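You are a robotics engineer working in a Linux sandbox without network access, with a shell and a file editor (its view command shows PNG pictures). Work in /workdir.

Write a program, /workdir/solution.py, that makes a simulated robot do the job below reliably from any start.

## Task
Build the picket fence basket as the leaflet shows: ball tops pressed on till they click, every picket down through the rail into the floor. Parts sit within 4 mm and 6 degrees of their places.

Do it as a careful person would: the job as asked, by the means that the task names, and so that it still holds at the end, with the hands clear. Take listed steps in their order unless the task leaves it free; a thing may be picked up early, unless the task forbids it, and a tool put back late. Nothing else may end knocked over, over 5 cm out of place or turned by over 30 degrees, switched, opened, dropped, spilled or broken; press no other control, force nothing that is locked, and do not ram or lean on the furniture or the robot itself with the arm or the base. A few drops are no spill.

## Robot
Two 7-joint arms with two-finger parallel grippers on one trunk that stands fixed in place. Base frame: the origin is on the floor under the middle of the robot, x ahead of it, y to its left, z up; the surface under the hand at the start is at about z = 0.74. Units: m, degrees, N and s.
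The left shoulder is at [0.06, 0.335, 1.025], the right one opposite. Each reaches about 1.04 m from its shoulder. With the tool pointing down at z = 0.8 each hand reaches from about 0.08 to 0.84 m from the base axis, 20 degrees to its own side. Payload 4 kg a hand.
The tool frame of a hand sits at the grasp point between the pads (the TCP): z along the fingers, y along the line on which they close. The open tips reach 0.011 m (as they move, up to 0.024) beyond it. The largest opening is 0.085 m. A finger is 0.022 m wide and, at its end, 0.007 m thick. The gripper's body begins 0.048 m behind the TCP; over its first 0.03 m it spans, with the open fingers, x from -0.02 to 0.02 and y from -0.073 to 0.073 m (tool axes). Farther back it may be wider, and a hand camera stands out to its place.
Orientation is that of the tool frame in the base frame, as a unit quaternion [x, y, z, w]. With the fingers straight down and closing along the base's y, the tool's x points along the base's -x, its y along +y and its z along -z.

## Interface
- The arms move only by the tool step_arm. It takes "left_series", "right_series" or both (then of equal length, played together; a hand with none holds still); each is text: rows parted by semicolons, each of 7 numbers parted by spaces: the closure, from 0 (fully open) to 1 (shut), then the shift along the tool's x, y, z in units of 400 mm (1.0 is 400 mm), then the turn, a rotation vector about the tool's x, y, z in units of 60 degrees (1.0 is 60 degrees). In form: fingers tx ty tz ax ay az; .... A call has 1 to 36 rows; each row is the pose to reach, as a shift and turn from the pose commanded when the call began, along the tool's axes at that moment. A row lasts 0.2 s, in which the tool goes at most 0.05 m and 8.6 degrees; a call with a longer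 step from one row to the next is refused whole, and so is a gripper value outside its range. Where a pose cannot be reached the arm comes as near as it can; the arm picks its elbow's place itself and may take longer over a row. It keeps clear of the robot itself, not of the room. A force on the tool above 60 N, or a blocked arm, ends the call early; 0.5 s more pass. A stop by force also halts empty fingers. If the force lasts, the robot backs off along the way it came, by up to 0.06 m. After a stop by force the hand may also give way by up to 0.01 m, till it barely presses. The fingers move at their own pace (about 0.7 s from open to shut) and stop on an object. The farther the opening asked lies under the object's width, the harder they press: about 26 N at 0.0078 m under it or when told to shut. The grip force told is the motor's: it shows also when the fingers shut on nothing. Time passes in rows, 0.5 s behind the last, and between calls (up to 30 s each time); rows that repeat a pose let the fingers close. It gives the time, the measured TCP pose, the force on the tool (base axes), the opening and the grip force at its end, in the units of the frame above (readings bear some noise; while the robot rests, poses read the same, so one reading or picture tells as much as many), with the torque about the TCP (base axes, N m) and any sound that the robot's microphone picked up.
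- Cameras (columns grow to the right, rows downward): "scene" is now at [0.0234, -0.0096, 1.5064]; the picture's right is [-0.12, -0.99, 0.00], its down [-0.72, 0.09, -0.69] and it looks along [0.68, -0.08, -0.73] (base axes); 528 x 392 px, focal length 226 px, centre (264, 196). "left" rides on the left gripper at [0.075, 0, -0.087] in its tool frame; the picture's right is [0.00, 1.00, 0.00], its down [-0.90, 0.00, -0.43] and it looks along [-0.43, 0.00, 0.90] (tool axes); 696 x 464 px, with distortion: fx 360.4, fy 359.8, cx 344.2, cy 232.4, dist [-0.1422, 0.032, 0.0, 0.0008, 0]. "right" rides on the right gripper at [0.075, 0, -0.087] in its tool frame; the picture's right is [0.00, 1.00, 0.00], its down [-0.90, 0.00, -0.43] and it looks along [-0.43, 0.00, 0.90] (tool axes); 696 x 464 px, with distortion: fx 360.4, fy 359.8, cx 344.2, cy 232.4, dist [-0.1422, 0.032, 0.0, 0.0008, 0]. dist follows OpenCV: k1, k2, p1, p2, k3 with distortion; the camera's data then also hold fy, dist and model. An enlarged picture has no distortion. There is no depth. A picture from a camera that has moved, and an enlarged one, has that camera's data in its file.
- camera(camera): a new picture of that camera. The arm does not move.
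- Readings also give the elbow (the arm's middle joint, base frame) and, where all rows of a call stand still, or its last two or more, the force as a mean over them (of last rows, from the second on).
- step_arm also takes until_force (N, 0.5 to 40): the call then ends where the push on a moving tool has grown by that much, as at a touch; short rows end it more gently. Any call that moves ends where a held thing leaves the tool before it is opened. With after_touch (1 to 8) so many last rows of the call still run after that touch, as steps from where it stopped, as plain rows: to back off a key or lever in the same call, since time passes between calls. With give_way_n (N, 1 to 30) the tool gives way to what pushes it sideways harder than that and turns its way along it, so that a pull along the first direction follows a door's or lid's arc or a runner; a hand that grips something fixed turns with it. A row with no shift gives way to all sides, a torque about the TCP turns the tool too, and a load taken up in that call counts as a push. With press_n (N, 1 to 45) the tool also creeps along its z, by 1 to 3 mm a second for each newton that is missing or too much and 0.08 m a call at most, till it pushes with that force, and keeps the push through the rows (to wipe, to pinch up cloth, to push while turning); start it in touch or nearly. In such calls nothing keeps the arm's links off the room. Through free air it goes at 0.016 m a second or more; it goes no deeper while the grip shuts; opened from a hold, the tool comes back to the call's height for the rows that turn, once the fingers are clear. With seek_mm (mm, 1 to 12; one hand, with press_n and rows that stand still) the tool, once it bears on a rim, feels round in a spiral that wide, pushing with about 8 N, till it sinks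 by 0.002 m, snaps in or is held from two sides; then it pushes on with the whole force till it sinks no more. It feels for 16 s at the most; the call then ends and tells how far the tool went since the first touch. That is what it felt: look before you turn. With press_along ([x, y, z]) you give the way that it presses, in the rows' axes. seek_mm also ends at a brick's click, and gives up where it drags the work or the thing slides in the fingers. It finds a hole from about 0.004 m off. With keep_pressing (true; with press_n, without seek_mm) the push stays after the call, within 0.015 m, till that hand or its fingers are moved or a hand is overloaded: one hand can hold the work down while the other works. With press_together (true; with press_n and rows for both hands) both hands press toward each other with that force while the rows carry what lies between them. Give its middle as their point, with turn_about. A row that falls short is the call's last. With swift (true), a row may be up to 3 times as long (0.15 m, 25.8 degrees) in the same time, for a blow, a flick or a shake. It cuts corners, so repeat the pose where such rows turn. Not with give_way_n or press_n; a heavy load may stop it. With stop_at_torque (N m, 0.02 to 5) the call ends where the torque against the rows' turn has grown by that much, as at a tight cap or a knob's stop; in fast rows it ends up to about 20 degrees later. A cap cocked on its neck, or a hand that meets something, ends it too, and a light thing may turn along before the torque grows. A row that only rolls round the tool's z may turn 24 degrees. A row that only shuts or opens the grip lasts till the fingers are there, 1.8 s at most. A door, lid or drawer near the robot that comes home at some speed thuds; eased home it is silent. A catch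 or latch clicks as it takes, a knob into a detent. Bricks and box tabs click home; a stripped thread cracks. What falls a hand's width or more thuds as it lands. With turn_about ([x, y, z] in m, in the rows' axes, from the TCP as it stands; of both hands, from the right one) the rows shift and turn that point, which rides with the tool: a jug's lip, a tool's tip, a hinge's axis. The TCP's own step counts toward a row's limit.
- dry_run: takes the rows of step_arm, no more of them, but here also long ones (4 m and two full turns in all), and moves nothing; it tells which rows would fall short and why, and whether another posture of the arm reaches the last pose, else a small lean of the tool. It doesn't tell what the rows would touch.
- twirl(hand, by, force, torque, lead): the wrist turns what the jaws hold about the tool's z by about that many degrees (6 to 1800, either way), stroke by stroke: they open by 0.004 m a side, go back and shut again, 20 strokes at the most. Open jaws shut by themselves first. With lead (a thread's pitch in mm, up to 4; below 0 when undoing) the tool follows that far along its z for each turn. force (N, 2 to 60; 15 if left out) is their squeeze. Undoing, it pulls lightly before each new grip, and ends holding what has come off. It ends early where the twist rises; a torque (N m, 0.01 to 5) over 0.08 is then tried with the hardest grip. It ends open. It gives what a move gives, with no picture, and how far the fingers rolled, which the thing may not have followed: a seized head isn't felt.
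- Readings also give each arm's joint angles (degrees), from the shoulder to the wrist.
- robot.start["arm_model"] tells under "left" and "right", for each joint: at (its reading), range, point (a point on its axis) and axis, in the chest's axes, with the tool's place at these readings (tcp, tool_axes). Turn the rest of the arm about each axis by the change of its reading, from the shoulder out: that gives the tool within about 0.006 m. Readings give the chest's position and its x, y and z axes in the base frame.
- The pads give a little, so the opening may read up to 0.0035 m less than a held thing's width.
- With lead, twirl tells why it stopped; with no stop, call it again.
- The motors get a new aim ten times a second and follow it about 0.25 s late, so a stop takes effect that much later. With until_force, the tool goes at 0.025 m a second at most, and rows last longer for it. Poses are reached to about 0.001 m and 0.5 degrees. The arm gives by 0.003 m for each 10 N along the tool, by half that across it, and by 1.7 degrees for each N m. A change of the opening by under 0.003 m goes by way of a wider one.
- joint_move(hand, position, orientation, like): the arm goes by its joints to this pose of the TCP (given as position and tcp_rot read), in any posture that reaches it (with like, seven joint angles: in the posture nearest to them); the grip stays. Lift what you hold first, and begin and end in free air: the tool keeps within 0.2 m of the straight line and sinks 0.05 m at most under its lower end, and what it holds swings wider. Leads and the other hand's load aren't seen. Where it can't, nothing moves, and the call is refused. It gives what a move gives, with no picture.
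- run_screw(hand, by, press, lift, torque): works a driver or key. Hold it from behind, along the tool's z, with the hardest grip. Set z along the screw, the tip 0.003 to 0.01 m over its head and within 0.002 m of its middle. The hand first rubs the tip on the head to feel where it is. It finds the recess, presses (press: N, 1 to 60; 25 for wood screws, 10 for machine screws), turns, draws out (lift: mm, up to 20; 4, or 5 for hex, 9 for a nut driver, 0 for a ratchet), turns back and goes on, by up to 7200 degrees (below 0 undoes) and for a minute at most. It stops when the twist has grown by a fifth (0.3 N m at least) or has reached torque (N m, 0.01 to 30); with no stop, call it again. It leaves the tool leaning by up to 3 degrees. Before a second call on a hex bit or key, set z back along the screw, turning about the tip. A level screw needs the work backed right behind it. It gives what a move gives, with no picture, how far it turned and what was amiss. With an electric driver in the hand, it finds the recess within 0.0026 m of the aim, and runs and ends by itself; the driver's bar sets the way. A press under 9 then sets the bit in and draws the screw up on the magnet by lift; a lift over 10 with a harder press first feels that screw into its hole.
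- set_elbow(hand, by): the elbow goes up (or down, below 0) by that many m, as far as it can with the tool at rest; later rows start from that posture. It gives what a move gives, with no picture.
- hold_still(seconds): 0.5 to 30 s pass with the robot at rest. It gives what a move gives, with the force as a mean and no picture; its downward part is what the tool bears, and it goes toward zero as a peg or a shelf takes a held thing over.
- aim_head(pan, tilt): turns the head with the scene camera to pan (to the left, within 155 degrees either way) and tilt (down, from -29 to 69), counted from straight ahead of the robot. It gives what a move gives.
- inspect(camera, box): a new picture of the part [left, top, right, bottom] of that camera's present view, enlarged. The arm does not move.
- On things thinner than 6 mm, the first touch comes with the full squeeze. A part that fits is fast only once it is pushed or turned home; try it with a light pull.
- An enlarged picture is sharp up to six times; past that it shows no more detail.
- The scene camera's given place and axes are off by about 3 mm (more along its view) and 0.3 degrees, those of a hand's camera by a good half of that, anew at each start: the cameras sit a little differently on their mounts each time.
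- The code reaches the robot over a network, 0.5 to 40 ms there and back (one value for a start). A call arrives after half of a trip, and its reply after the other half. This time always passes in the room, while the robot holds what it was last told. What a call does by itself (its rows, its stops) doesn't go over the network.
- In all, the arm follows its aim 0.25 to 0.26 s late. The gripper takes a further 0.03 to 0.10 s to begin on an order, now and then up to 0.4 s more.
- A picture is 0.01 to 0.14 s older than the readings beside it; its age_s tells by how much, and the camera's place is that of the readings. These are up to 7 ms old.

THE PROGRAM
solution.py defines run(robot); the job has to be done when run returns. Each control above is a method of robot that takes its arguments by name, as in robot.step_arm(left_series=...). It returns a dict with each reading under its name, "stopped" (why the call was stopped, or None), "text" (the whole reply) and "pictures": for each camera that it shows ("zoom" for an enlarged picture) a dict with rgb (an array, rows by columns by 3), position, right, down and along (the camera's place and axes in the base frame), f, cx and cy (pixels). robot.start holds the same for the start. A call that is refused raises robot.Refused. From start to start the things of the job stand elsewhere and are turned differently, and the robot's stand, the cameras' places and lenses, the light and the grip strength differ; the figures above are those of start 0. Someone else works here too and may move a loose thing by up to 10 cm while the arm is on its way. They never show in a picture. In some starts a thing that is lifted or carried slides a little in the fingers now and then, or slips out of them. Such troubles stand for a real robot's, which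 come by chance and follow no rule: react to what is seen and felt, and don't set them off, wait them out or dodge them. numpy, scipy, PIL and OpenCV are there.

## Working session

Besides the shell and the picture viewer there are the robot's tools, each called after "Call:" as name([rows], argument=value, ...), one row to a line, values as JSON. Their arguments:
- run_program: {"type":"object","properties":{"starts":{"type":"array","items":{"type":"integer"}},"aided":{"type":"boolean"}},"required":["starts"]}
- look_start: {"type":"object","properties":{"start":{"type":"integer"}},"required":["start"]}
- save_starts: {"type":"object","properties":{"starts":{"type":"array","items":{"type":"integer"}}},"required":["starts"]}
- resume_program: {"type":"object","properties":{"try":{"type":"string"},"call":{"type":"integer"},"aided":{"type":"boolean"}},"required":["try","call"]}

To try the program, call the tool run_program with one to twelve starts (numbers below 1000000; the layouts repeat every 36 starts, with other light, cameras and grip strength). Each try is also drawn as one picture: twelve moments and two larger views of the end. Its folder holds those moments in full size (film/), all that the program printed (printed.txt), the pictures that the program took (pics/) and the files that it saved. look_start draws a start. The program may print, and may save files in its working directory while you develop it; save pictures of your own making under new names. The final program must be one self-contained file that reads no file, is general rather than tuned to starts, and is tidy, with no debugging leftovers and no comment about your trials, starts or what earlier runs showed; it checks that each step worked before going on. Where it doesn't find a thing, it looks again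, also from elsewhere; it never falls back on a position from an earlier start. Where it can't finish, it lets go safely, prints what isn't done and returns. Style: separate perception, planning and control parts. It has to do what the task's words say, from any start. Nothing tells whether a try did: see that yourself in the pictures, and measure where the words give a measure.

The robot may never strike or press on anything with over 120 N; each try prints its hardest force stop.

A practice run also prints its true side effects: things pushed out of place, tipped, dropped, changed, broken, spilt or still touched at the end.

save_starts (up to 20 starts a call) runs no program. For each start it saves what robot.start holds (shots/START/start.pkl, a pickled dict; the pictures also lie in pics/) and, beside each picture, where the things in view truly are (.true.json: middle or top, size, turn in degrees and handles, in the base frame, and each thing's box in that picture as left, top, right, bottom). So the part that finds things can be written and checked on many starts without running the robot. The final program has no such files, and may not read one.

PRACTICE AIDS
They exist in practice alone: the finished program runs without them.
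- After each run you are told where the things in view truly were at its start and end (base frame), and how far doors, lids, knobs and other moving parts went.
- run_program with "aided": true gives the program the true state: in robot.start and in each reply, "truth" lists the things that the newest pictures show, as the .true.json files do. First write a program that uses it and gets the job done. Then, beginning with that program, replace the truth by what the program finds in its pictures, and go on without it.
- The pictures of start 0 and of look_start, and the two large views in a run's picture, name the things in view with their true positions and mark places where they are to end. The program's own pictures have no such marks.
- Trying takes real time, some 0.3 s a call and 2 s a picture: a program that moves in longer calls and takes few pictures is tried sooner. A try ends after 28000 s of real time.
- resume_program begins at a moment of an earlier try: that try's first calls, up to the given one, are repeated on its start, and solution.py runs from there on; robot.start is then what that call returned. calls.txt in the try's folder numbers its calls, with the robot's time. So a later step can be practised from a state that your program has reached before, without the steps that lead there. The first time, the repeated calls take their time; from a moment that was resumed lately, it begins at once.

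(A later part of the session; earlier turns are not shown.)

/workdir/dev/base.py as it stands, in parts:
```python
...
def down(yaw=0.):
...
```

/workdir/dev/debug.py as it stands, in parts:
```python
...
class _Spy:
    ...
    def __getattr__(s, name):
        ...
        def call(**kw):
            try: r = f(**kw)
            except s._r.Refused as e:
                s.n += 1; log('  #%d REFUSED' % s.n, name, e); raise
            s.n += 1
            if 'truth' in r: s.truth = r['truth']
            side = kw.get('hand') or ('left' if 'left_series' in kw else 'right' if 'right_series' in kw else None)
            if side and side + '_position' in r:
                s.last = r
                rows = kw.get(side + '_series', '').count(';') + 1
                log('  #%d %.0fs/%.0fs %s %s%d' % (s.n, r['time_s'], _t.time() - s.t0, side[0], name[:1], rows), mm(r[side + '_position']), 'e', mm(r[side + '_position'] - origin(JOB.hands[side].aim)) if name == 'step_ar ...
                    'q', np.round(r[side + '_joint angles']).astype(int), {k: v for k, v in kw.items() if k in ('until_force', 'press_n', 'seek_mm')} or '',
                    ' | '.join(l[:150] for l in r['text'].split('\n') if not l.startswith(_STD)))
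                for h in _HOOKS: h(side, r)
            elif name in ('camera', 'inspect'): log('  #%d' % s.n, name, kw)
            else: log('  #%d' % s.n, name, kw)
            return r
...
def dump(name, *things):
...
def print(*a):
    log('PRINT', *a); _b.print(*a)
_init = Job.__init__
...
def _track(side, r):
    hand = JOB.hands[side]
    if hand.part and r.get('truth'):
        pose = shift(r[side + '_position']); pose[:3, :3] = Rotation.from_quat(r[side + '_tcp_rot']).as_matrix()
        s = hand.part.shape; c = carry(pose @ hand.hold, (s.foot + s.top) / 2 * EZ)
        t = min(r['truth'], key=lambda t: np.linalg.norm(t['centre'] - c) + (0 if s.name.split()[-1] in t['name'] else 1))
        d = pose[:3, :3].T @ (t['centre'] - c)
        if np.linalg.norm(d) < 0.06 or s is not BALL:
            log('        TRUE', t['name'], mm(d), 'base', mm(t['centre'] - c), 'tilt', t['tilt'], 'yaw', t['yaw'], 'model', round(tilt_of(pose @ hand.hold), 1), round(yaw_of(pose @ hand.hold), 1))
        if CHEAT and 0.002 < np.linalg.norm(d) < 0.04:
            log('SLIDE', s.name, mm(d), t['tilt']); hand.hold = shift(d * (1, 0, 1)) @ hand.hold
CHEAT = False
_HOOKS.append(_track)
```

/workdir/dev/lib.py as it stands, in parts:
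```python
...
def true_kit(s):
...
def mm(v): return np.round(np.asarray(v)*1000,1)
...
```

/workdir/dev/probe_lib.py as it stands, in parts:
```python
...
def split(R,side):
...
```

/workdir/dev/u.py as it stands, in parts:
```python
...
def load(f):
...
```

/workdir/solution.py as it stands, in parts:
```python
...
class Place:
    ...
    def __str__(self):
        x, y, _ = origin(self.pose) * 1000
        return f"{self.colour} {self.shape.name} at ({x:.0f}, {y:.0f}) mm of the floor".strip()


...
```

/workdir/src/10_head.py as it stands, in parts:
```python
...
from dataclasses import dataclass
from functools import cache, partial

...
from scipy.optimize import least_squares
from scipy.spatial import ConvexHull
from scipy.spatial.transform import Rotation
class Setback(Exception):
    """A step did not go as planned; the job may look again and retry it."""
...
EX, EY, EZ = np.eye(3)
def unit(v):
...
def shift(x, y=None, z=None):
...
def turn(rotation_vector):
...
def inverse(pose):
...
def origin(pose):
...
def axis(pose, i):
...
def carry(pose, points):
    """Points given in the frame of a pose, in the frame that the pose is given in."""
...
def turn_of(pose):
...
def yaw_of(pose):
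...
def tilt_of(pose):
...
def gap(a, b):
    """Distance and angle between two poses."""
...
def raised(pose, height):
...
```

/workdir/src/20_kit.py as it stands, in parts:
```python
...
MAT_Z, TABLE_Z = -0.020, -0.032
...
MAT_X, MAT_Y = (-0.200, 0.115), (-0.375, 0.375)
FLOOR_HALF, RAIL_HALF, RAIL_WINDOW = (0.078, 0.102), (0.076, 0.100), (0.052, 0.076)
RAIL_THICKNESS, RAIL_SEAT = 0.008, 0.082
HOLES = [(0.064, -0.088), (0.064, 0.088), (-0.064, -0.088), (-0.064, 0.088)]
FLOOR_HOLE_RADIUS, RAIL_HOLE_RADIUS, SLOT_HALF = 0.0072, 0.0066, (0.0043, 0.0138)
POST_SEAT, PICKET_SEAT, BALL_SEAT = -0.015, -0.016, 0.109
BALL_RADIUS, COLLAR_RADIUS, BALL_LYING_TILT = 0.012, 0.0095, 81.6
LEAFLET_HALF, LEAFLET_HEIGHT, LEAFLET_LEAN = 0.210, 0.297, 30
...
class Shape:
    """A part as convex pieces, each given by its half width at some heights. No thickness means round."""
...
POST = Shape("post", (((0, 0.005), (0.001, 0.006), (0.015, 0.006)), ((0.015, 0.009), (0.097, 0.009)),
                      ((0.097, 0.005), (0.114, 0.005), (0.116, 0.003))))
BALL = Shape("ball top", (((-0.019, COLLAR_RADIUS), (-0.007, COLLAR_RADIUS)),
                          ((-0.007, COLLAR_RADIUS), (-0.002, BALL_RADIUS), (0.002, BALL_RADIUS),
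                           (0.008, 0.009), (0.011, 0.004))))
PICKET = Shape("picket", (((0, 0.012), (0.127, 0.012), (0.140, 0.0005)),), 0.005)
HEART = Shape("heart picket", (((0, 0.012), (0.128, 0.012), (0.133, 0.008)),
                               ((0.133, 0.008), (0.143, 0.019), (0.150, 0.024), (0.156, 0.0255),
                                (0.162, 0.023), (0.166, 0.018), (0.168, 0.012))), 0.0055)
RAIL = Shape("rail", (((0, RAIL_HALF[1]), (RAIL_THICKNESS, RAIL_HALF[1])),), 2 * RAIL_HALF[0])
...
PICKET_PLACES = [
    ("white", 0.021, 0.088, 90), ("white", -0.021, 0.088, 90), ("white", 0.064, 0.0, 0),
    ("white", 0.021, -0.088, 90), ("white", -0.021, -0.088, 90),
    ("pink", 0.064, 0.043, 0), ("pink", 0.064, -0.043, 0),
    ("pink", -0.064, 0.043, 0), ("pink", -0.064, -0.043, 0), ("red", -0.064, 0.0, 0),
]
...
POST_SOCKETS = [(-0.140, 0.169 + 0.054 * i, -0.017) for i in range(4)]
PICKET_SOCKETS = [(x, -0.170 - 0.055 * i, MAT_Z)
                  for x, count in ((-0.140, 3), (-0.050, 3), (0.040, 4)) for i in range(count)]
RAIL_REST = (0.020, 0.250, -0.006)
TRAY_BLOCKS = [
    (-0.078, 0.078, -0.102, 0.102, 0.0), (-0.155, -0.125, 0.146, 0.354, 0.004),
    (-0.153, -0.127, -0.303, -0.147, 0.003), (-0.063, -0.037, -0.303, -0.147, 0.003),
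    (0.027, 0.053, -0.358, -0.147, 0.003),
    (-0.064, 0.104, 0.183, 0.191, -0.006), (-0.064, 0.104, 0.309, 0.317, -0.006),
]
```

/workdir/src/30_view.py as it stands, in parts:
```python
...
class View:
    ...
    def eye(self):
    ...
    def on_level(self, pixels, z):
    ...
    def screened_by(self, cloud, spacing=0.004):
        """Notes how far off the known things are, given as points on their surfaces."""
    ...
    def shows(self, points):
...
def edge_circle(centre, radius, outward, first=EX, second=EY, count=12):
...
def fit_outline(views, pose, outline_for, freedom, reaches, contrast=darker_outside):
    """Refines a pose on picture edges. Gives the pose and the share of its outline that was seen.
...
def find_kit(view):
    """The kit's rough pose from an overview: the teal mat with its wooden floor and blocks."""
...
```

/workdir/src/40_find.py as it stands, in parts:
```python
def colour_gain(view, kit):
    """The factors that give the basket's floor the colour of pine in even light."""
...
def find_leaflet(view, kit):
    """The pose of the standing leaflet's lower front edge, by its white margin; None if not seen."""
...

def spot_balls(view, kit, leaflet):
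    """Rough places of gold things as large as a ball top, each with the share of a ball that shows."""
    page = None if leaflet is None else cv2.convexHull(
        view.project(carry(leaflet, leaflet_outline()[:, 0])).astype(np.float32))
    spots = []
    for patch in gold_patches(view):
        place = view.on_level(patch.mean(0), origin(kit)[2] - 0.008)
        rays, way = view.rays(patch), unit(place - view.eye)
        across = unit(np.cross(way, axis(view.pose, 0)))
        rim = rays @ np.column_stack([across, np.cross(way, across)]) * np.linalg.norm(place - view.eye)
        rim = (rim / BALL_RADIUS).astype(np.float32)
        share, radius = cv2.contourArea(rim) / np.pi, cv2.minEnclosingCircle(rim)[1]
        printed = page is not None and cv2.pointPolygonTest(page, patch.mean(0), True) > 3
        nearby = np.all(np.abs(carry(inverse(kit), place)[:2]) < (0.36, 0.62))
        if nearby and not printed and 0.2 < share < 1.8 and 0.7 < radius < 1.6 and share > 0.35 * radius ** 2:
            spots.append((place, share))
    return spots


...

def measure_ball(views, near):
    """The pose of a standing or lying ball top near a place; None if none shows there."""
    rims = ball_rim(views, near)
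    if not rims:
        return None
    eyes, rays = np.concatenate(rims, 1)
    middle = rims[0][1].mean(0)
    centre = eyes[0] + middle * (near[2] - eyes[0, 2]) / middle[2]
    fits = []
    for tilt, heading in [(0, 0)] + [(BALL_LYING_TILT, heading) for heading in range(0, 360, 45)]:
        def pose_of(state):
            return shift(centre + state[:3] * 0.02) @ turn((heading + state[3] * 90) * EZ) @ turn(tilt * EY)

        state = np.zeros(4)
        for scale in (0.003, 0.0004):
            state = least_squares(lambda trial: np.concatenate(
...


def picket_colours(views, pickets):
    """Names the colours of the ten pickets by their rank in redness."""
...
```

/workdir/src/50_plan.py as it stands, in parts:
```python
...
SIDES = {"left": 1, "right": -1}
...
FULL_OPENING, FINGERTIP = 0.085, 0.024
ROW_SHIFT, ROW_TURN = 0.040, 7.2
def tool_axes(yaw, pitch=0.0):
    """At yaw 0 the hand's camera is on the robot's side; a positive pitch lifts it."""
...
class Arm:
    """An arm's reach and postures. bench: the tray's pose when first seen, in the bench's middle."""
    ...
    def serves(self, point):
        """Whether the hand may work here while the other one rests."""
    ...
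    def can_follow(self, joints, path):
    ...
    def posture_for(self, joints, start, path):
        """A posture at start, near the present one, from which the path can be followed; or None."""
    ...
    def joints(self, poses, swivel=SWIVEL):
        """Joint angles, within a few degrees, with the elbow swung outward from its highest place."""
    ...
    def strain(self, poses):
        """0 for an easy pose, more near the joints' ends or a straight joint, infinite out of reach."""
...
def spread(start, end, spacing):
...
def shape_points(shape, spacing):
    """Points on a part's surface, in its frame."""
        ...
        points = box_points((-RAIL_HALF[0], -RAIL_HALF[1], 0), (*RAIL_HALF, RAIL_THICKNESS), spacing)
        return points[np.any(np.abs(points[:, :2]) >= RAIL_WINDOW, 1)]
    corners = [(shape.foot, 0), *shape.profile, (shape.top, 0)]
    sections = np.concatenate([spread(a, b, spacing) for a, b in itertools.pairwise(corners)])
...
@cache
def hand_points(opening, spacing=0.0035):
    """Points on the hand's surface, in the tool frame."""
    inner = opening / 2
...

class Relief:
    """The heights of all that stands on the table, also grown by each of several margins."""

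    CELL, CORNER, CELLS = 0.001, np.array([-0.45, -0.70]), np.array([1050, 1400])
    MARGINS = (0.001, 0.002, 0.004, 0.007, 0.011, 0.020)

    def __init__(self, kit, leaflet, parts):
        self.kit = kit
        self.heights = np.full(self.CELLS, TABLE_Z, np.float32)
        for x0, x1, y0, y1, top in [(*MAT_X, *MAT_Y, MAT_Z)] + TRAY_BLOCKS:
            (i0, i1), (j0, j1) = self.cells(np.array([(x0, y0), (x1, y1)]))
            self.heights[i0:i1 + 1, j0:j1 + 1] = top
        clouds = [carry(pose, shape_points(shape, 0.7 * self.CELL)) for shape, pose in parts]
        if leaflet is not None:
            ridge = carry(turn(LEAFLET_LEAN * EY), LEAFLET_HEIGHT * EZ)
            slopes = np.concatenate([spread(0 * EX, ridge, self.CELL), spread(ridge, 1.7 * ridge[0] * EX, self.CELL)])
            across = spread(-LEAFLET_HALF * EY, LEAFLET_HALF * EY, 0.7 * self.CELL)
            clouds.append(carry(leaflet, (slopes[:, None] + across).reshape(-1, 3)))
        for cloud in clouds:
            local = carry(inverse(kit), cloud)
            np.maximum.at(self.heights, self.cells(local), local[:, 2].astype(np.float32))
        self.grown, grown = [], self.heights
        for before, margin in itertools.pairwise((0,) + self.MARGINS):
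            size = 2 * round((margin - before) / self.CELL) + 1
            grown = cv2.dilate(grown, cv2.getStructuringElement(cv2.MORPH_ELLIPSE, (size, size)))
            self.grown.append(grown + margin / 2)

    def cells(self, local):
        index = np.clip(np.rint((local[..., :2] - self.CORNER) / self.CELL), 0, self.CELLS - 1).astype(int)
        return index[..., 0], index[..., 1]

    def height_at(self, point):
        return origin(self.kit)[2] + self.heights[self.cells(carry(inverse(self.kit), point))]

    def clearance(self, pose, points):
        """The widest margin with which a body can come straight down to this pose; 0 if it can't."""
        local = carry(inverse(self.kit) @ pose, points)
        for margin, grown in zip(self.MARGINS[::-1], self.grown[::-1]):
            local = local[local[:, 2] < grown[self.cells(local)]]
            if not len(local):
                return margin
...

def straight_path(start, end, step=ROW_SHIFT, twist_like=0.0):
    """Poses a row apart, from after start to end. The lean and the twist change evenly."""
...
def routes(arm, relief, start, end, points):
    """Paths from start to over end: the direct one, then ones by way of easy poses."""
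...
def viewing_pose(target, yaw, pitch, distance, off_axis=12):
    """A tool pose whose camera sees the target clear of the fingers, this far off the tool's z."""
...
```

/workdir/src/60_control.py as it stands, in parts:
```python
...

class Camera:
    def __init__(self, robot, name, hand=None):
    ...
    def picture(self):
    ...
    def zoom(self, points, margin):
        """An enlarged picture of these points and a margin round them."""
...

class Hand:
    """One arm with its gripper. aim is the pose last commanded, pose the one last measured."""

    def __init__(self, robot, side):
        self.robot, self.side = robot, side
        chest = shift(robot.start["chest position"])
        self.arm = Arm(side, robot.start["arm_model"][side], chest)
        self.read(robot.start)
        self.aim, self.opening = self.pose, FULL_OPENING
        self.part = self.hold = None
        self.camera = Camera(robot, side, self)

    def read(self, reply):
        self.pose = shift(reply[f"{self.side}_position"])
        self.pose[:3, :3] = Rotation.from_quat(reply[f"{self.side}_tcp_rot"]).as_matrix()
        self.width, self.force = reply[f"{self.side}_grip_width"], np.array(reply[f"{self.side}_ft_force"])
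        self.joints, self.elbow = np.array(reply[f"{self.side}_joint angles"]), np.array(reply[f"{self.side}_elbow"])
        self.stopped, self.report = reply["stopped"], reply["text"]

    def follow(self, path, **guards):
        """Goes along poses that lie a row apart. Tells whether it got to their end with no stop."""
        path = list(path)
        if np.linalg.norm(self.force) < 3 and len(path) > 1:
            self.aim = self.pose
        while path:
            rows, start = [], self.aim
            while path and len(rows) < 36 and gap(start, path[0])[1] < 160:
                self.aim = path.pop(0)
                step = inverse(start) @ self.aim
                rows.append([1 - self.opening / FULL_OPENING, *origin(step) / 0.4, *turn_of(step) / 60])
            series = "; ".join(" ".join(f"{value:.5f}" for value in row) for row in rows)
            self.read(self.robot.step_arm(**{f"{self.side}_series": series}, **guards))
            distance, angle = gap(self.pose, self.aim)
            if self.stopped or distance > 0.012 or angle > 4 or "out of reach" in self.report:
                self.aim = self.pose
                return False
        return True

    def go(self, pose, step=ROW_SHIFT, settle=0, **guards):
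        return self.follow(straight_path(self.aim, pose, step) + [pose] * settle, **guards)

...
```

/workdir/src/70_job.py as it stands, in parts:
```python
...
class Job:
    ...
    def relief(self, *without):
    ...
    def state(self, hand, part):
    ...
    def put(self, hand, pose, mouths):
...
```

View /workdir/dev/a.png

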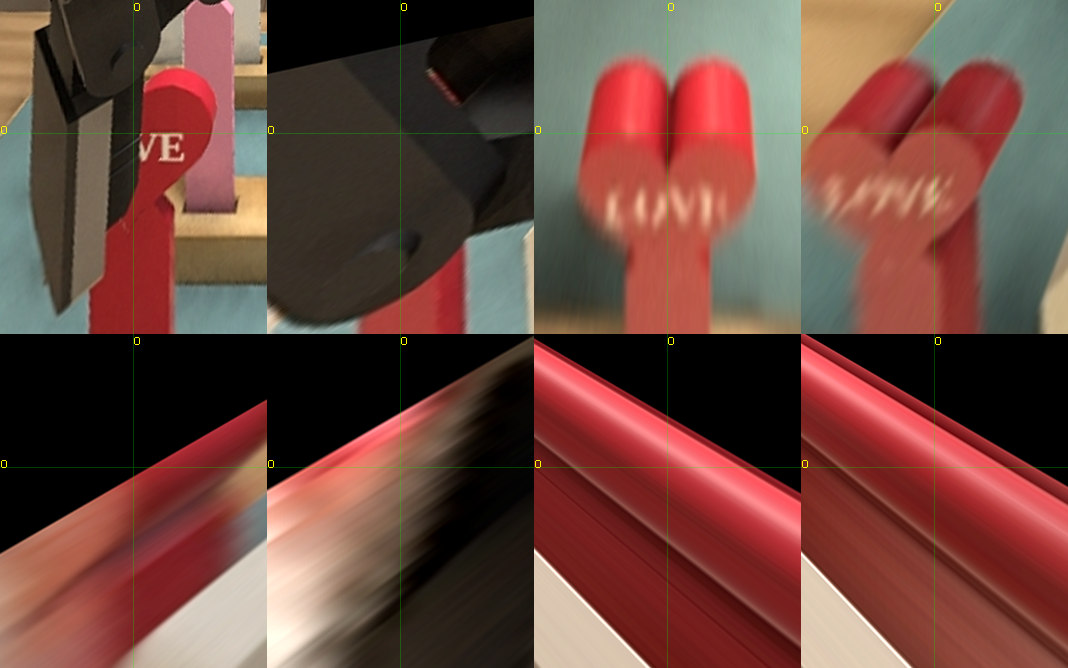

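```bash
cd /workdir && cp -r src src_v1 && python - <<'E'
p='src/50_plan.py'; s=open(p).read()
a=s.index('class Relief:'); b=s.index('def straight_path')
s=s[:a]+'''class Relief:
    """The heights of all that stands on the table, also grown by each of several margins."""

    CELL, CORNER, CELLS = 0.001, np.array([-0.45, -0.70]), np.array([1050, 1400])
    MARGINS = (0.001, 0.002, 0.004, 0.007, 0.011, 0.020)

    def __init__(self, kit, leaflet, parts):
        self.kit, self.leaflet, self.parts = kit, leaflet, parts
        self.ground = np.full(self.CELLS, TABLE_Z, np.float32)
        for x0, x1, y0, y1, top in [(*MAT_X, *MAT_Y, MAT_Z)] + TRAY_BLOCKS:
            (i0, i1), (j0, j1) = self.cells(np.array([(x0, y0), (x1, y1)]))
            self.ground[i0:i1 + 1, j0:j1 + 1] = top
        self.heights = self.ground.copy()
        clouds = [carry(pose, shape_points(shape, 0.7 * self.CELL)) for shape, pose in parts]
        if leaflet is not None:
            clouds.append(carry(leaflet, leaflet_points(0.7 * self.CELL)))
        for cloud in clouds:
            local = carry(inverse(kit), cloud)
            np.maximum.at(self.heights, self.cells(local), local[:, 2].astype(np.float32))
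        self.grown, grown, flat = [], self.heights, np.maximum(self.ground, MAT_Z) + 0.001
        for before, margin in itertools.pairwise((0,) + self.MARGINS):
            size = 2 * round((margin - before) / self.CELL) + 1
            grown = cv2.dilate(grown, cv2.getStructuringElement(cv2.MORPH_ELLIPSE, (size, size)))
            self.grown.append(np.where(grown > flat, grown + margin / 2, grown))

    @cached_property
    def bare(self):
        return Relief(self.kit, self.leaflet, [])

    @cached_property
    def tree(self):
        return KDTree(np.concatenate([carry(pose, shape_points(shape, 0.002)) for shape, pose in self.parts]))

    def cells(self, local):
        index = np.clip(np.rint((local[..., :2] - self.CORNER) / self.CELL), 0, self.CELLS - 1).astype(int)
        return index[..., 0], index[..., 1]

    def height_at(self, points):
        return origin(self.kit)[2] + self.heights[self.cells(carry(inverse(self.kit), points))]

    def ground_at(self, points):
        return origin(self.kit)[2] + self.ground[self.cells(carry(inverse(self.kit), points))]

    def clearance(self, pose, points):
        """The widest margin with which a body can come straight down to this pose; 0 if it can't."""
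        local = carry(inverse(self.kit) @ pose, points)
        for margin, grown in zip(self.MARGINS[::-1], self.grown[::-1]):
            local = local[local[:, 2] < grown[self.cells(local)]]
            if not len(local):
                return margin
        return 0.0

    def room(self, pose, points):
        """The widest margin round a body at this pose, where it may reach under other things."""
        margin = self.bare.clearance(pose, points)
        if margin:
            margin = min(margin, self.tree.query(carry(pose, points), distance_upper_bound=0.012)[0].min() - 0.0005)
        return max((less for less in self.MARGINS if less <= margin), default=0.0)

    def lift(self, pose, points):
        """How far over this pose a body is free to move sideways."""
        local = carry(inverse(self.kit) @ pose, points)
        return np.max(np.maximum(self.grown[-1][self.cells(local)], 0) - local[:, 2]) + 0.010

    def hover(self, pose, points):
        return raised(pose, max(self.lift(pose, points), 0))


'''+s[b:]
s=s.replace('''        return points[np.any(np.abs(points[:, :2]) >= RAIL_WINDOW, 1)]
''','''        openings = [(0, 0, RAIL_WINDOW)] + [(x, y, np.roll(SLOT_HALF, angle // 90)) for _, x, y, angle in PICKET_PLACES]
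        return points[np.all([np.any(np.abs(points[:, :2] - (x, y)) >= half, 1) for x, y, half in openings], 0)]
''')
s=s.replace('''@cache
def hand_points(''','''@cache
def leaflet_points(spacing):
    ridge = carry(turn(LEAFLET_LEAN * EY), LEAFLET_HEIGHT * EZ)
    slopes = np.concatenate([spread(0 * EX, ridge, 1.4 * spacing), spread(ridge, 1.7 * ridge[0] * EX, 1.4 * spacing)])
    return (slopes[:, None] + spread(-LEAFLET_HALF * EY, LEAFLET_HALF * EY, spacing)).reshape(-1, 3)


@cache
def hand_points(''')
open(p,'w').write(s)

p='src/10_head.py'; s=open(p).read()
s=s.replace("import cache, partial","import cache, cached_property, partial").replace("import ConvexHull","import ConvexHull, KDTree")
open(p,'w').write(s)

p='src/40_find.py'; s=open(p).read()
s=s.replace('''def measure_ball(views, near):
    """The pose of a standing or lying ball top near a place; None if none shows there."""''','''def measure_ball(views, near, height_known=False):
    """The pose of a standing or lying ball top near a place; None if none shows there."""''')
s=s.replace('''    fits = []
    for tilt''','''    fits, freedom = [], np.array([0.02, 0.02, 0 if height_known else 0.02])
    for tilt''').replace("shift(centre + state[:3] * 0.02)","shift(centre + state[:3] * freedom)")
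open(p,'w').write(s)
E
cat > src/55_grasp.py <<'E'
NARROWNESS = dict(zip(Relief.MARGINS, (24, 12, 4, 1.2, 0.3, 0)))
SLIDE_ALLOWANCE = 0.010


@dataclass(frozen=True, eq=False)
class Grasp:
    """A tool pose in a part's frame. Only a fitting grasp leaves room to put the part in its place."""
    tool: np.ndarray
    width: float
    opening: float
    cost: float = 0.0
    fitting: bool = True


def pinch(point, yaw, pitch, depth):
    """A tool pose that has this point between the pads, this deep behind the fingertips."""
    return shift(point) @ tool_axes(yaw, pitch) @ shift(0, 0, depth - FINGERTIP)


def pinch_reaching(point, yaw, pitch, depth, way):
    """A pinch on the line through a point along a way, whose fingertips reach just as far as that point."""
    tool = pinch(point, yaw, pitch, depth)
    corners = carry(tool, [(x, 0, FINGERTIP) for x in (-0.011, 0.011)])
    return shift(-way * np.max((corners - point) @ way)) @ tool


@cache
def grasps_for(shape):
    if shape is BALL:
        return [Grasp(pinch(0 * EZ, 0, pitch, depth) @ shift(aside * np.sign(pitch), 0, 0), 0.024, 0.036, cost,
                      abs(pitch) <= 45 and not aside)
                for pitch in (*np.arange(-60, 61, 7.5), -112, -97, -82, 82, 97, 112)
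                for depth, aside, cost in ((0.012, 0, 0), (0.009, 0, 0.5), (0.005, 0, 2.5), (0.005, 0.006, 4))]
    if shape is RAIL:
        return [Grasp(pinch_reaching((x, y, -0.007), yaw + flip, pitch, 0.011, -EZ), 0.024, 0.040, cost + abs(pitch) / 15)
                for x, y, yaw, cost in ((-0.064, 0, 90, 0), (0, 0.088, 0, 6)) for flip in (0, 180)
                for pitch in (-30, -15, 0, 15, 30)]
    height, width = {POST: (0.060, 0.018), PICKET: (0.1105, 0.005), HEART: (0.130, 0.005)}[shape]
    grasps = [Grasp(pinch_reaching(height * EZ, 90, pitch, 0.012, -EZ), width, width + 0.017)
              for pitch in np.arange(-45, 46, 7.5)]
    crosswise = [(90, width, 0.0075, 2)] + [(0, 0.024, 0.0021, 2), (0, 0.024, 0.007, 1)] * (shape is not POST)
    for (yaw, width, past, cost), z, angle, sign in itertools.product(
            crosswise, (0.030, 0.055, 0.082) + (0.112,) * (shape is not POST), range(30, 151, 15), (-1, 1)):
        way = axis(tool_axes(yaw, 90 * sign), 2)
        tool = pinch_reaching(z * EZ + past * way, yaw, angle * sign, 0, way)
        grasps.append(Grasp(raised(tool, -0.009 * np.cos(np.radians(angle))), width, width + 0.016, cost,
                            shape is POST and angle <= 60 and z > 0.05))
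    return grasps


def like_poses(shape, pose):
    """The poses in which a part looks as in this one."""
    return np.array([pose @ turn(angle * EZ) for angle in range(0, 360, 180 if shape.thickness else 15)])


def loaded_hand(opening, shape, hold):
    """Points on the hand and on the part that it holds at this pose in the tool frame."""
    part = shape_points(shape, 0.005)
    return np.concatenate([hand_points(opening), carry(hold, part), carry(hold, part - SLIDE_ALLOWANCE * EZ)])


@dataclass
class Stance:
    """A way for one hand to hold a part at a pose. way_out leads from there to under the open sky."""
    side: str
    pose: np.ndarray
    grasp: Grasp
    way_out: np.ndarray
    cost: float
    roll: float

    @property
    def tool(self):
        return self.pose @ self.grasp.tool


def ways_out(relief, shape, pose):
    """Shifts that bring a part out from under other things, shortest first."""
    core = shape.middle + (shape_points(shape, 0.002) - shape.middle) * (0 if shape.thickness else 0.8, 0.8, 0.97)
    start, ways = raised(pose, 0.003), []
    if shape is RAIL or (shape is not BALL and tilt_of(pose) < 8) or relief.clearance(start, core):
        ways.append(0 * EZ)
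    for way in [axis(turn(heading * EZ), 0) for heading in range(0, 360, 30)] + [axis(pose, 2), -axis(pose, 2)]:
        for step in range(1, 35):
            moved = shift(0.005 * step * way) @ start
            if not relief.room(raised(moved, 0.002), core):
                break
            if step % 3 == 0 and relief.clearance(moved, core) >= 0.007:
                ways.append(origin(moved) - origin(pose))
    return sorted(ways, key=np.linalg.norm)


def way_for_hand(relief, tool, points, ways):
    """The first of these ways by which a hand can come and go, with its cost; None if there is none."""
    room = None
    for way in ways:
        if way.any():
            room = relief.room(tool, points) if room is None else room
            if room < 0.002:
                return None
        margin = relief.clearance(shift(way) @ tool, points)
        for step in spread(0 * EZ, way, 0.01)[:-1]:
            margin = margin and min(margin, relief.room(shift(step) @ tool, points))
        if margin >= (0.002 if way.any() else 0.001):
            return way, NARROWNESS[margin] + 3 * way.any() + np.linalg.norm(way) / 0.05
    return None


def stances(arms, relief, shape, pose, ways=(0 * EZ,), grasps=None):
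    """The stances that are clear and in reach, by hand and grasp."""
    found, poses = defaultdict(list), like_poses(shape, pose)
    arms = [arm for arm in arms if arm.serves(carry(pose, shape.middle))]
    for grasp in grasps_for(shape) if grasps is None else grasps:
        tools = poses @ grasp.tool
        leans, slants = np.degrees(np.arccos(np.clip(-tools[:, 2, 2], -1, 1))), np.abs(tools[:, 2, 1])
        body, clear = loaded_hand(grasp.opening, shape, inverse(grasp.tool))[::3], []
        for i in np.flatnonzero((leans < 63) & (slants < (0.8 if shape.thickness else 0.14))):
            access = way_for_hand(relief, tools[i], hand_points(grasp.opening), ways)
            if access:
                door = shift(access[0]) @ tools[i]
                clear.append((i, access[0], raised(door, max(relief.lift(door, body), 0.06)),
                              grasp.cost + access[1] + (leans[i] / 25) ** 2 + 6 * slants[i] ** 2))
        for arm in arms if clear else ():
            numbers, exits, hovers, costs = map(np.array, zip(*clear))
            costs = costs + np.maximum(arm.strain(tools[numbers]), arm.strain(hovers))
            for like, way, cost, roll in zip(poses[numbers], exits, costs, arm.joints(tools[numbers])[:, 6]):
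                if np.isfinite(cost):
                    found[arm.side, grasp].append(Stance(arm.side, like, grasp, way, cost, roll))
    return found


@dataclass
class Transfer:
    cost: float
    pick: Stance = None
    put: Stance = None


def best_transfer(picks, puts, side_costs):
    pairs = ((pick.cost + put.cost + abs(pick.roll - put.roll) / 120 + side_costs[pick.side], pick, put)
             for key in picks if key in puts for pick in picks[key] for put in puts[key])
    return Transfer(*min(pairs, key=lambda pair: pair[0], default=(np.inf,)))


def easiest(arm, start, options):
    """Of pairs of a pose and its cost, the pose that suits the arm best; None if none is in reach."""
    if not options:
        return None
    poses, costs = map(np.array, zip(*options))
    costs = costs + arm.strain(poses) + np.abs(arm.joints(poses)[:, 6] - arm.joints(start)[6]) / 120
    return poses[np.argmin(costs)] if np.isfinite(costs.min()) else None


def viewpoint(arm, relief, start, target, distance, yaws, slant_cost):
    """A free pose from which a hand sees the target. yaws: pairs of a yaw and its cost."""
    return easiest(arm, start, [
        (relief.hover(viewing_pose(target, yaw, pitch, distance, off_axis), hand_points(FULL_OPENING)[::3]),
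         cost + slant_cost * abs(pitch - off_axis))
        for yaw, cost in yaws for pitch in range(-36, 37, 12) for off_axis in (12, 18)])


def pressing_pose(arm, relief, start, top):
    """A pose in which the shut fingertips lie on a part's top."""
    tools = [(pinch(top, yaw, pitch, 0), pitch) for yaw in range(0, 360, 30) for pitch in range(-20, 21, 10)]
    margins = [relief.clearance(tool, hand_points(0)) for tool, _ in tools]
    return easiest(arm, start, [(tool, NARROWNESS[margin] + (pitch / 8) ** 2)
                                for (tool, pitch), margin in zip(tools, margins) if margin])


def pusher_pose(ball_foot, heading):
    """A picket that leans back from a ball top, with its foot against the collar."""
    return (shift(ball_foot) @ turn(heading * EZ) @ shift(-COLLAR_RADIUS - PICKET.thickness / 2, 0, 0.003)
            @ turn(-16 * EY))


def free_pushes(relief, ball):
    """Headings and lengths by which a ball top can slide on its level without meeting anything."""
    foot = origin(ball) * (1, 1, 0) + relief.ground_at(origin(ball)) * EZ
    rim = edge_circle(0 * EZ, COLLAR_RADIUS - 0.001, 1, count=24)[:, 0]
    for heading in yaw_of(relief.kit) + np.arange(0, 360, 7.5):
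        for length in np.arange(0.01, 0.2, 0.01):
            end = foot + length * axis(turn(heading * EZ), 0)
            if np.abs(relief.height_at(end + rim) - foot[2]).max() > 0.002:
                break
            if carry(inverse(relief.kit), end)[0] > MAT_X[0] - 0.022:
                yield foot, heading, length, end


def room_to_pinch(arms, relief, foot):
    """The widest margin with which a hand can take a ball top that stands here."""
    tools = np.array([pinch(foot - BALL.foot * EZ, yaw + yaw_of(relief.kit), pitch, 0.005)
                      for yaw in range(0, 360, 30) for pitch in (-30, -15, 0, 15, 30)])
    in_reach = np.any([(arm.strain(tools) < 4) & arm.serves(foot) for arm in arms], 0)
    return max((relief.clearance(tool, hand_points(0.036)[::2]) for tool in tools[in_reach]), default=0)


@dataclass
class Stroke:
    cost: float
    side: str
    grasp: Grasp
    start: np.ndarray
    end: np.ndarray
    push: np.ndarray


def strokes(arms, relief, ball):
    """Strokes with a held picket that push a ball top to where a hand can take it, best first."""
    found, tip, body = [], shape_points(PICKET, 0.003), carry(ball, shape_points(BALL, 0.003)) - origin(ball)
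    for foot, heading, length, end in free_pushes(relief, ball):
        way = axis(turn(heading * EZ), 0)
        run_up = shift((np.min(body @ way) + 0.002) * way) @ pusher_pose(foot, heading)
        track = np.array([shift(step) @ run_up for step in
                          spread(0 * EX, origin(pusher_pose(end, heading)) - origin(run_up), 0.012)])
        slack = min(relief.clearance(pose, tip) for pose in track)
        room = slack and room_to_pinch(arms, relief, end)
        if room < 0.004:
            continue
        for grasp, flip in itertools.product(grasps_for(PICKET)[4:9], (0, 180)):
            pickets = track @ turn(flip * EZ)
            tools = pickets @ grasp.tool
            margin = min(relief.clearance(tool, hand_points(grasp.width)[::2]) for tool in tools[::2])
            for arm in [arm for arm in arms if margin and all(map(arm.serves, origin(tools)))]:
                cost = (NARROWNESS[room] + NARROWNESS[slack] / 2 + NARROWNESS[margin] + length / 0.03
                        + arm.strain(np.concatenate([tools, raised(tools, 0.18)])).max())
                found.append(Stroke(cost, arm.side, grasp, pickets[0], pickets[-1], length * way))
    return sorted((stroke for stroke in found if np.isfinite(stroke.cost)), key=lambda stroke: stroke.cost)


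E
cat dev/t_plan.py | head -20
```

```text
exec(open('dev/lib.py').read())
B=pickle.load(open('dev/balls.pkl','rb'))
st=pickle.load(open(f'shots/0/start.pkl','rb'))
arms=[Arm(s,st['arm_model'][s],shift(st['chest position'])) for s in SIDES]
def desc(T):
    if T.pick is None: return 'NONE'
    f=lambda s:'%.1f/y%.0f'%(s.cost,yaw_of(s.tool@FINGERS_DOWN))
    return '%s p%.0f %s>%s'%(T.pick.side[0],np.degrees(np.arcsin(T.put.tool[2,0])),f(T.pick),f(T.put))
for s in map(int,sys.argv[1:]):
    kit=true_kit(s); L=B[s][0]; t=time.time()
    posts=[(POST,kit@shift(p)) for p in POST_SOCKETS]; pk=[(HEART if i==7 else PICKET,kit@shift(p)) for i,p in enumerate(PICKET_SOCKETS)]; rail=[(RAIL,kit@shift(RAIL_REST))]
    print('== start',s,origin(kit))
    rel=Relief(kit,L,posts+pk+rail); stage=stances(arms,rel,BALL,kit@shift(-.15,0,MAT_Z+.019))
    for p in B[s][1][:4]:
        p=carry(kit,p); p[2]=rel.height_at(p)+.019; T=best_transfer(stances(arms,rel,BALL,shift(p)),stage); print(' ball',mm(p-origin(kit)),desc(T),'%.1fs'%(time.time()-t))
        if T.cost>15:
            for k in strokes(arms,rel,shift(p))[:1]: print('   stroke %.1f'%k.cost,k.side,k.number,mm(origin(k.end)-origin(k.start)),'%.1fs'%(time.time()-t))
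    o=[]
    for i,(x,y) in enumerate(HOLES):
        rel=Relief(kit,L,posts[:i]+posts[i+1:]+pk+rail); g=kit@shift(x,y,POST_SEAT)
```

```bash
cd /workdir && sed -i 's/range(30, 151, 15)/range(45, 136, 15)/' src/55_grasp.py && python - <<'E'
p='src/60_control.py'; s=open(p).read()
a=s.index('class Hand:')
s=s[:a]+'''class Hand:
    """One arm with its gripper. aim is the pose last commanded, pose the one last measured.

    While it has a part in its fingers, hold is the part's pose in the tool frame.
    """

    def __init__(self, robot, side):
        self.robot, self.side = robot, side
        self.arm = Arm(side, robot.start["arm_model"][side], shift(robot.start["chest position"]))
        self.snaps = 0
        self.read(robot.start)
        self.aim, self.opening = self.pose, FULL_OPENING
        self.part = self.grasp = self.hold = None
        self.camera = Camera(robot, side, self)

    def read(self, reply):
        self.pose = shift(reply[f"{self.side}_position"])
        self.pose[:3, :3] = Rotation.from_quat(reply[f"{self.side}_tcp_rot"]).as_matrix()
        self.width, self.force = reply[f"{self.side}_grip_width"], np.array(reply[f"{self.side}_ft_force"])
        self.joints = np.array(reply[f"{self.side}_joint angles"])
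        self.stopped, self.report = reply["stopped"], reply["text"]
        self.snaps += any(line.startswith("heard") and ("snap" in line or "click" in line)
                          for line in self.report.splitlines())

    @property
    def body(self):
        """Points on the hand and on what it holds, in the tool frame."""
        if self.part:
            return loaded_hand(self.grasp.opening, self.part.shape, self.hold)
        return hand_points(max(self.opening, round(self.width, 2)))

    def follow(self, path, **guards):
        """Goes along poses that lie a row apart. Tells whether it got to their end with no stop."""
        path = list(path)
        while path:
            start, rows = self.aim, []
            while path and len(rows) < 36 and gap(start, path[0])[1] < 160:
                end = path.pop(0)
                step = inverse(start) @ end
                rows.append([1 - self.opening / FULL_OPENING, *origin(step) / 0.4, *turn_of(step) / 60])
            series = "; ".join(" ".join(f"{value:.5f}" for value in row) for row in rows)
            self.read(self.robot.step_arm(**{f"{self.side}_series": series}, **guards))
            arrived = self.update_aim(start, end)
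            self.check_hold()
            if not arrived:
                return False
        return True

    def update_aim(self, start, end):
        way, (distance, angle) = origin(end) - origin(start), gap(self.pose, end)
        arrived = not (self.stopped or distance > 0.015 or angle > 4 or "out of reach" in self.report)
        if self.stopped and "row's line" in self.report:
            self.aim = shift(unit(way) * (unit(way) @ (origin(self.pose) - origin(start)))) @ start
        elif not arrived:
            self.aim = self.pose
        elif distance > 0.0018 + 0.008 * np.linalg.norm(way) and np.linalg.norm(self.force) < 2.5:
            self.aim = shift(origin(self.pose) - origin(end)) @ end
        else:
            self.aim = end
        return arrived

    def check_hold(self):
        if self.part and self.width < 0.0015:
            part, self.part = self.part, None
            part.lose(self.pose @ self.hold)
            raise Setback(f"the {part} slipped out of the fingers")

    def go(self, pose, step=ROW_SHIFT, settle=0, **guards):
        return self.follow(straight_path(self.aim, pose, step) + [pose] * settle, **guards)

    def feel(self, pose, step=0.004, force=5):
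        """Goes straight to a pose unless it meets something. Tells whether it got there."""
        return self.go(pose, step, until_force=force)

    def rise(self, height):
        self.go(raised(self.aim, height), 0.012)

    def set_opening(self, opening):
        self.opening = opening
        self.follow([self.aim])

    def swing_to(self, pose, posture):
        """Goes to a pose in free air by the joints, ending in this posture."""
        self.read(self.robot.joint_move(hand=self.side, position=origin(pose).tolist(), like=posture.tolist(),
                                        orientation=Rotation.from_matrix(pose[:3, :3]).as_quat().tolist()))
        self.aim = self.pose if self.stopped else pose
        self.check_hold()


class Mover:
    """Takes the hands across the bench, one at a time, while the other rests at its side."""

    def __init__(self, robot, bench):
        self.bench, self.busy = bench, None
        self.hands = {side: Hand(robot, side) for side in SIDES}
        self.arms = [hand.arm for hand in self.hands.values()]

    def nearest_hand(self, point):
        lean = 0.06 * SIDES[self.busy.side] if self.busy else 0
        return self.hands["left" if point[1] - origin(self.bench.kit)[1] / 2 + lean > 0 else "right"]

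    def side_costs(self, point):
        """What it costs each hand to work here: for taking over, and for reaching across."""
        across = carry(inverse(self.bench.kit), point)[1]
        return {side: (hand is not self.busy) + max(-SIDES[side] * across, 0) / 0.1 for side, hand in self.hands.items()}

    def travel(self, hand, pose):
        """Goes to a pose, or as low over it as the hand is free to move sideways."""
        if self.busy not in (None, hand):
            self.park()
        self.busy = hand
        path = self.find_route(hand, self.bench.relief(hand.part), pose)
        if not hand.follow(path + path[-1:] * 2):
            raise Setback("an arm was stopped on its way")

    def find_route(self, hand, relief, pose):
        arm, body = hand.arm, hand.body
        for path in routes(arm, relief, hand.aim, pose, body):
            if arm.can_follow(hand.joints, path + straight_path(path[-1], raised(pose, -0.04))):
                return path
        top = raised(relief.hover(hand.aim, body), 0.04)
        hand.go(top, 0.03)
        for path in routes(arm, relief, top, pose, body):
            posture = arm.posture_for(hand.joints, top, path + straight_path(path[-1], pose))
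            if posture is not None:
                hand.swing_to(top, posture)
                return path
        raise Setback("no way leads to where the hand has to go")

    def park(self):
        hand = self.busy
        if hand:
            rest = hand.arm.rest
            self.travel(hand, rest)
            if np.abs(hand.joints - hand.arm.joints(rest)).max() > 30:
                hand.swing_to(rest, hand.arm.joints(rest))
        self.busy = None

    def look(self, hand, target, distance, yaws=ANY_YAW, slant_cost=0.2):
        pose = viewpoint(hand.arm, self.bench.relief(), hand.aim, target, distance, yaws, slant_cost)
        if pose is None:
            raise Setback("no hand can look there")
        hand.opening = FULL_OPENING
        self.travel(hand, pose)


'''
s=s.replace("class Camera:","ANY_YAW = [(yaw, 0) for yaw in range(0, 360, 30)]\n\n\nclass Camera:")
open(p,'w').write(s)
E
cat > src/58_bench.py <<'E'
@dataclass(eq=False)
class Place:
    """Where a part may go, in the kit's frame. mouths: the heights over it at which it must find a hole."""
    shape: Shape
    pose: np.ndarray
    mouths: tuple = ()
    colour: str = ""
    step: int = 0

    def __str__(self):
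        x, y, _ = origin(self.pose) * 1000
        return f"{self.colour} {self.shape.name} at ({x:.0f}, {y:.0f}) mm from the floor's middle".strip()


@dataclass(eq=False)
class Part:
    """A part with its last known pose. state: 'known', 'unsure' (to be measured) or 'lost' (to be searched)."""
    shape: Shape
    pose: np.ndarray
    colour: str = ""
    state: str = "known"
    place: Place = None
    vetted: bool = False

    def __str__(self):
        return f"{self.colour} {self.shape.name}".strip()

    @property
    def middle(self):
        return carry(self.pose, self.shape.middle)

    @property
    def fitted(self):
        return self.place is not None and self.place.step > 0

    def put(self, pose, state="known", place=None):
        self.pose, self.state, self.place, self.vetted = pose, state, place, False

    def lose(self, last_pose):
        self.put(last_pose, "lost")


def leaflet_places():
    pin_top = POST_SEAT + POST.top
    return ([Place(POST, shift(x, y, POST_SEAT), (-POST_SEAT,), step=2) for x, y in HOLES]
            + [Place(RAIL, shift(0, 0, RAIL_SEAT), (pin_top - RAIL_SEAT,), step=3)]
            + [Place(BALL, shift(x, y, BALL_SEAT), (pin_top - BALL_SEAT - BALL.foot,), step=4) for x, y in HOLES]
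            + [Place(HEART if colour == "red" else PICKET, shift(x, y, PICKET_SEAT) @ turn(angle * EZ),
                     (RAIL_SEAT + RAIL_THICKNESS - PICKET_SEAT, -PICKET_SEAT), colour, 5 if colour == "white" else 6)
               for colour, x, y, angle in PICKET_PLACES])


def holders(shape):
    """Places on the tray where a part can wait in the attitude in which it is fitted."""
    if shape is BALL:
        return [Place(BALL, shift(-0.145, y, MAT_Z - BALL.foot)) for y in (0.0, -0.045, 0.045, -0.085, 0.085)]
    if shape is RAIL:
        return [Place(RAIL, shift(RAIL_REST))]
    if shape is POST:
        return [Place(POST, shift(socket), (0.021,)) for socket in POST_SOCKETS]
    return [Place(shape, shift(socket), (0.023,)) for socket in PICKET_SOCKETS]


def beds(shape):
    """Places on the mat where a fallen part can be laid down, to be taken up in a better grip."""
    height, tilt = (BALL_RADIUS, BALL_LYING_TILT) if shape is BALL else (0.009, 90)
    middle = 0 * EZ if shape is BALL else shape.middle
    return [Place(shape, shift(x, y, MAT_Z + height) @ turn(heading * EZ) @ turn(tilt * EY) @ shift(-middle))
            for x, y, headings in ((-0.135, 0.0, (90, 270)), (-0.135, -0.04, (90,)), (-0.135, 0.04, (270,)),
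                                   (-0.170, 0.0, (90, 270)), (-0.110, 0.0, (90, 270)), (0.0, 0.25, (0, 180)))
            for heading in headings if shape is not RAIL]


class Bench:
    """What is known of the things on the bench."""

    def __init__(self):
        self.kit = self.leaflet = None
        self.parts = []

    def standing(self, *without):
        return [part for part in self.parts if part.state != "lost" and part not in without]

    def relief(self, *without):
        return Relief(self.kit, self.leaflet, [(part.shape, part.pose) for part in self.standing(*without)])

    def loose(self, shape, colour=""):
        return [part for part in self.standing() if part.shape is shape and part.colour == colour and not part.fitted]

    def pose_of(self, place):
        return self.kit @ place.pose

    def sits_at(self, part, place, tolerance=0.003):
        pose = self.pose_of(place)
        return (part.shape is place.shape and tilt_of(part.pose) < 5
                and np.linalg.norm(part.middle - carry(pose, part.shape.middle)) < tolerance)

    def free(self, places, part):
        """Those of the places that nothing but this part stands in or close to."""
        relief = self.relief(part)
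        return [place for place in places if relief.clearance(
            raised(self.pose_of(place), max(place.mouths, default=0) + 0.002), shape_points(part.shape, 0.003)) >= 0.007]

    def move_kit(self, kit):
        for part in self.parts:
            if part.place:
                part.pose = kit @ inverse(self.kit) @ part.pose
        self.kit = kit

    def resting(self, ball):
        """A ball top's measured pose, set down on the level that it is nearest to."""
        rise = -BALL.foot if tilt_of(ball) < 45 else BALL_RADIUS
        levels = Relief(self.kit, None, []).ground_at(origin(ball) + edge_circle(0 * EZ, 0.003, 1)[:, 0]) + rise
        change = min(levels - origin(ball)[2], key=lambda change: abs(change - 0.002))
        return raised(ball, change) if -0.005 < change < 0.009 else ball


E
cat > src/65_scout.py <<'E'
# ----------------------------------------------------------------------------------------------
# The job
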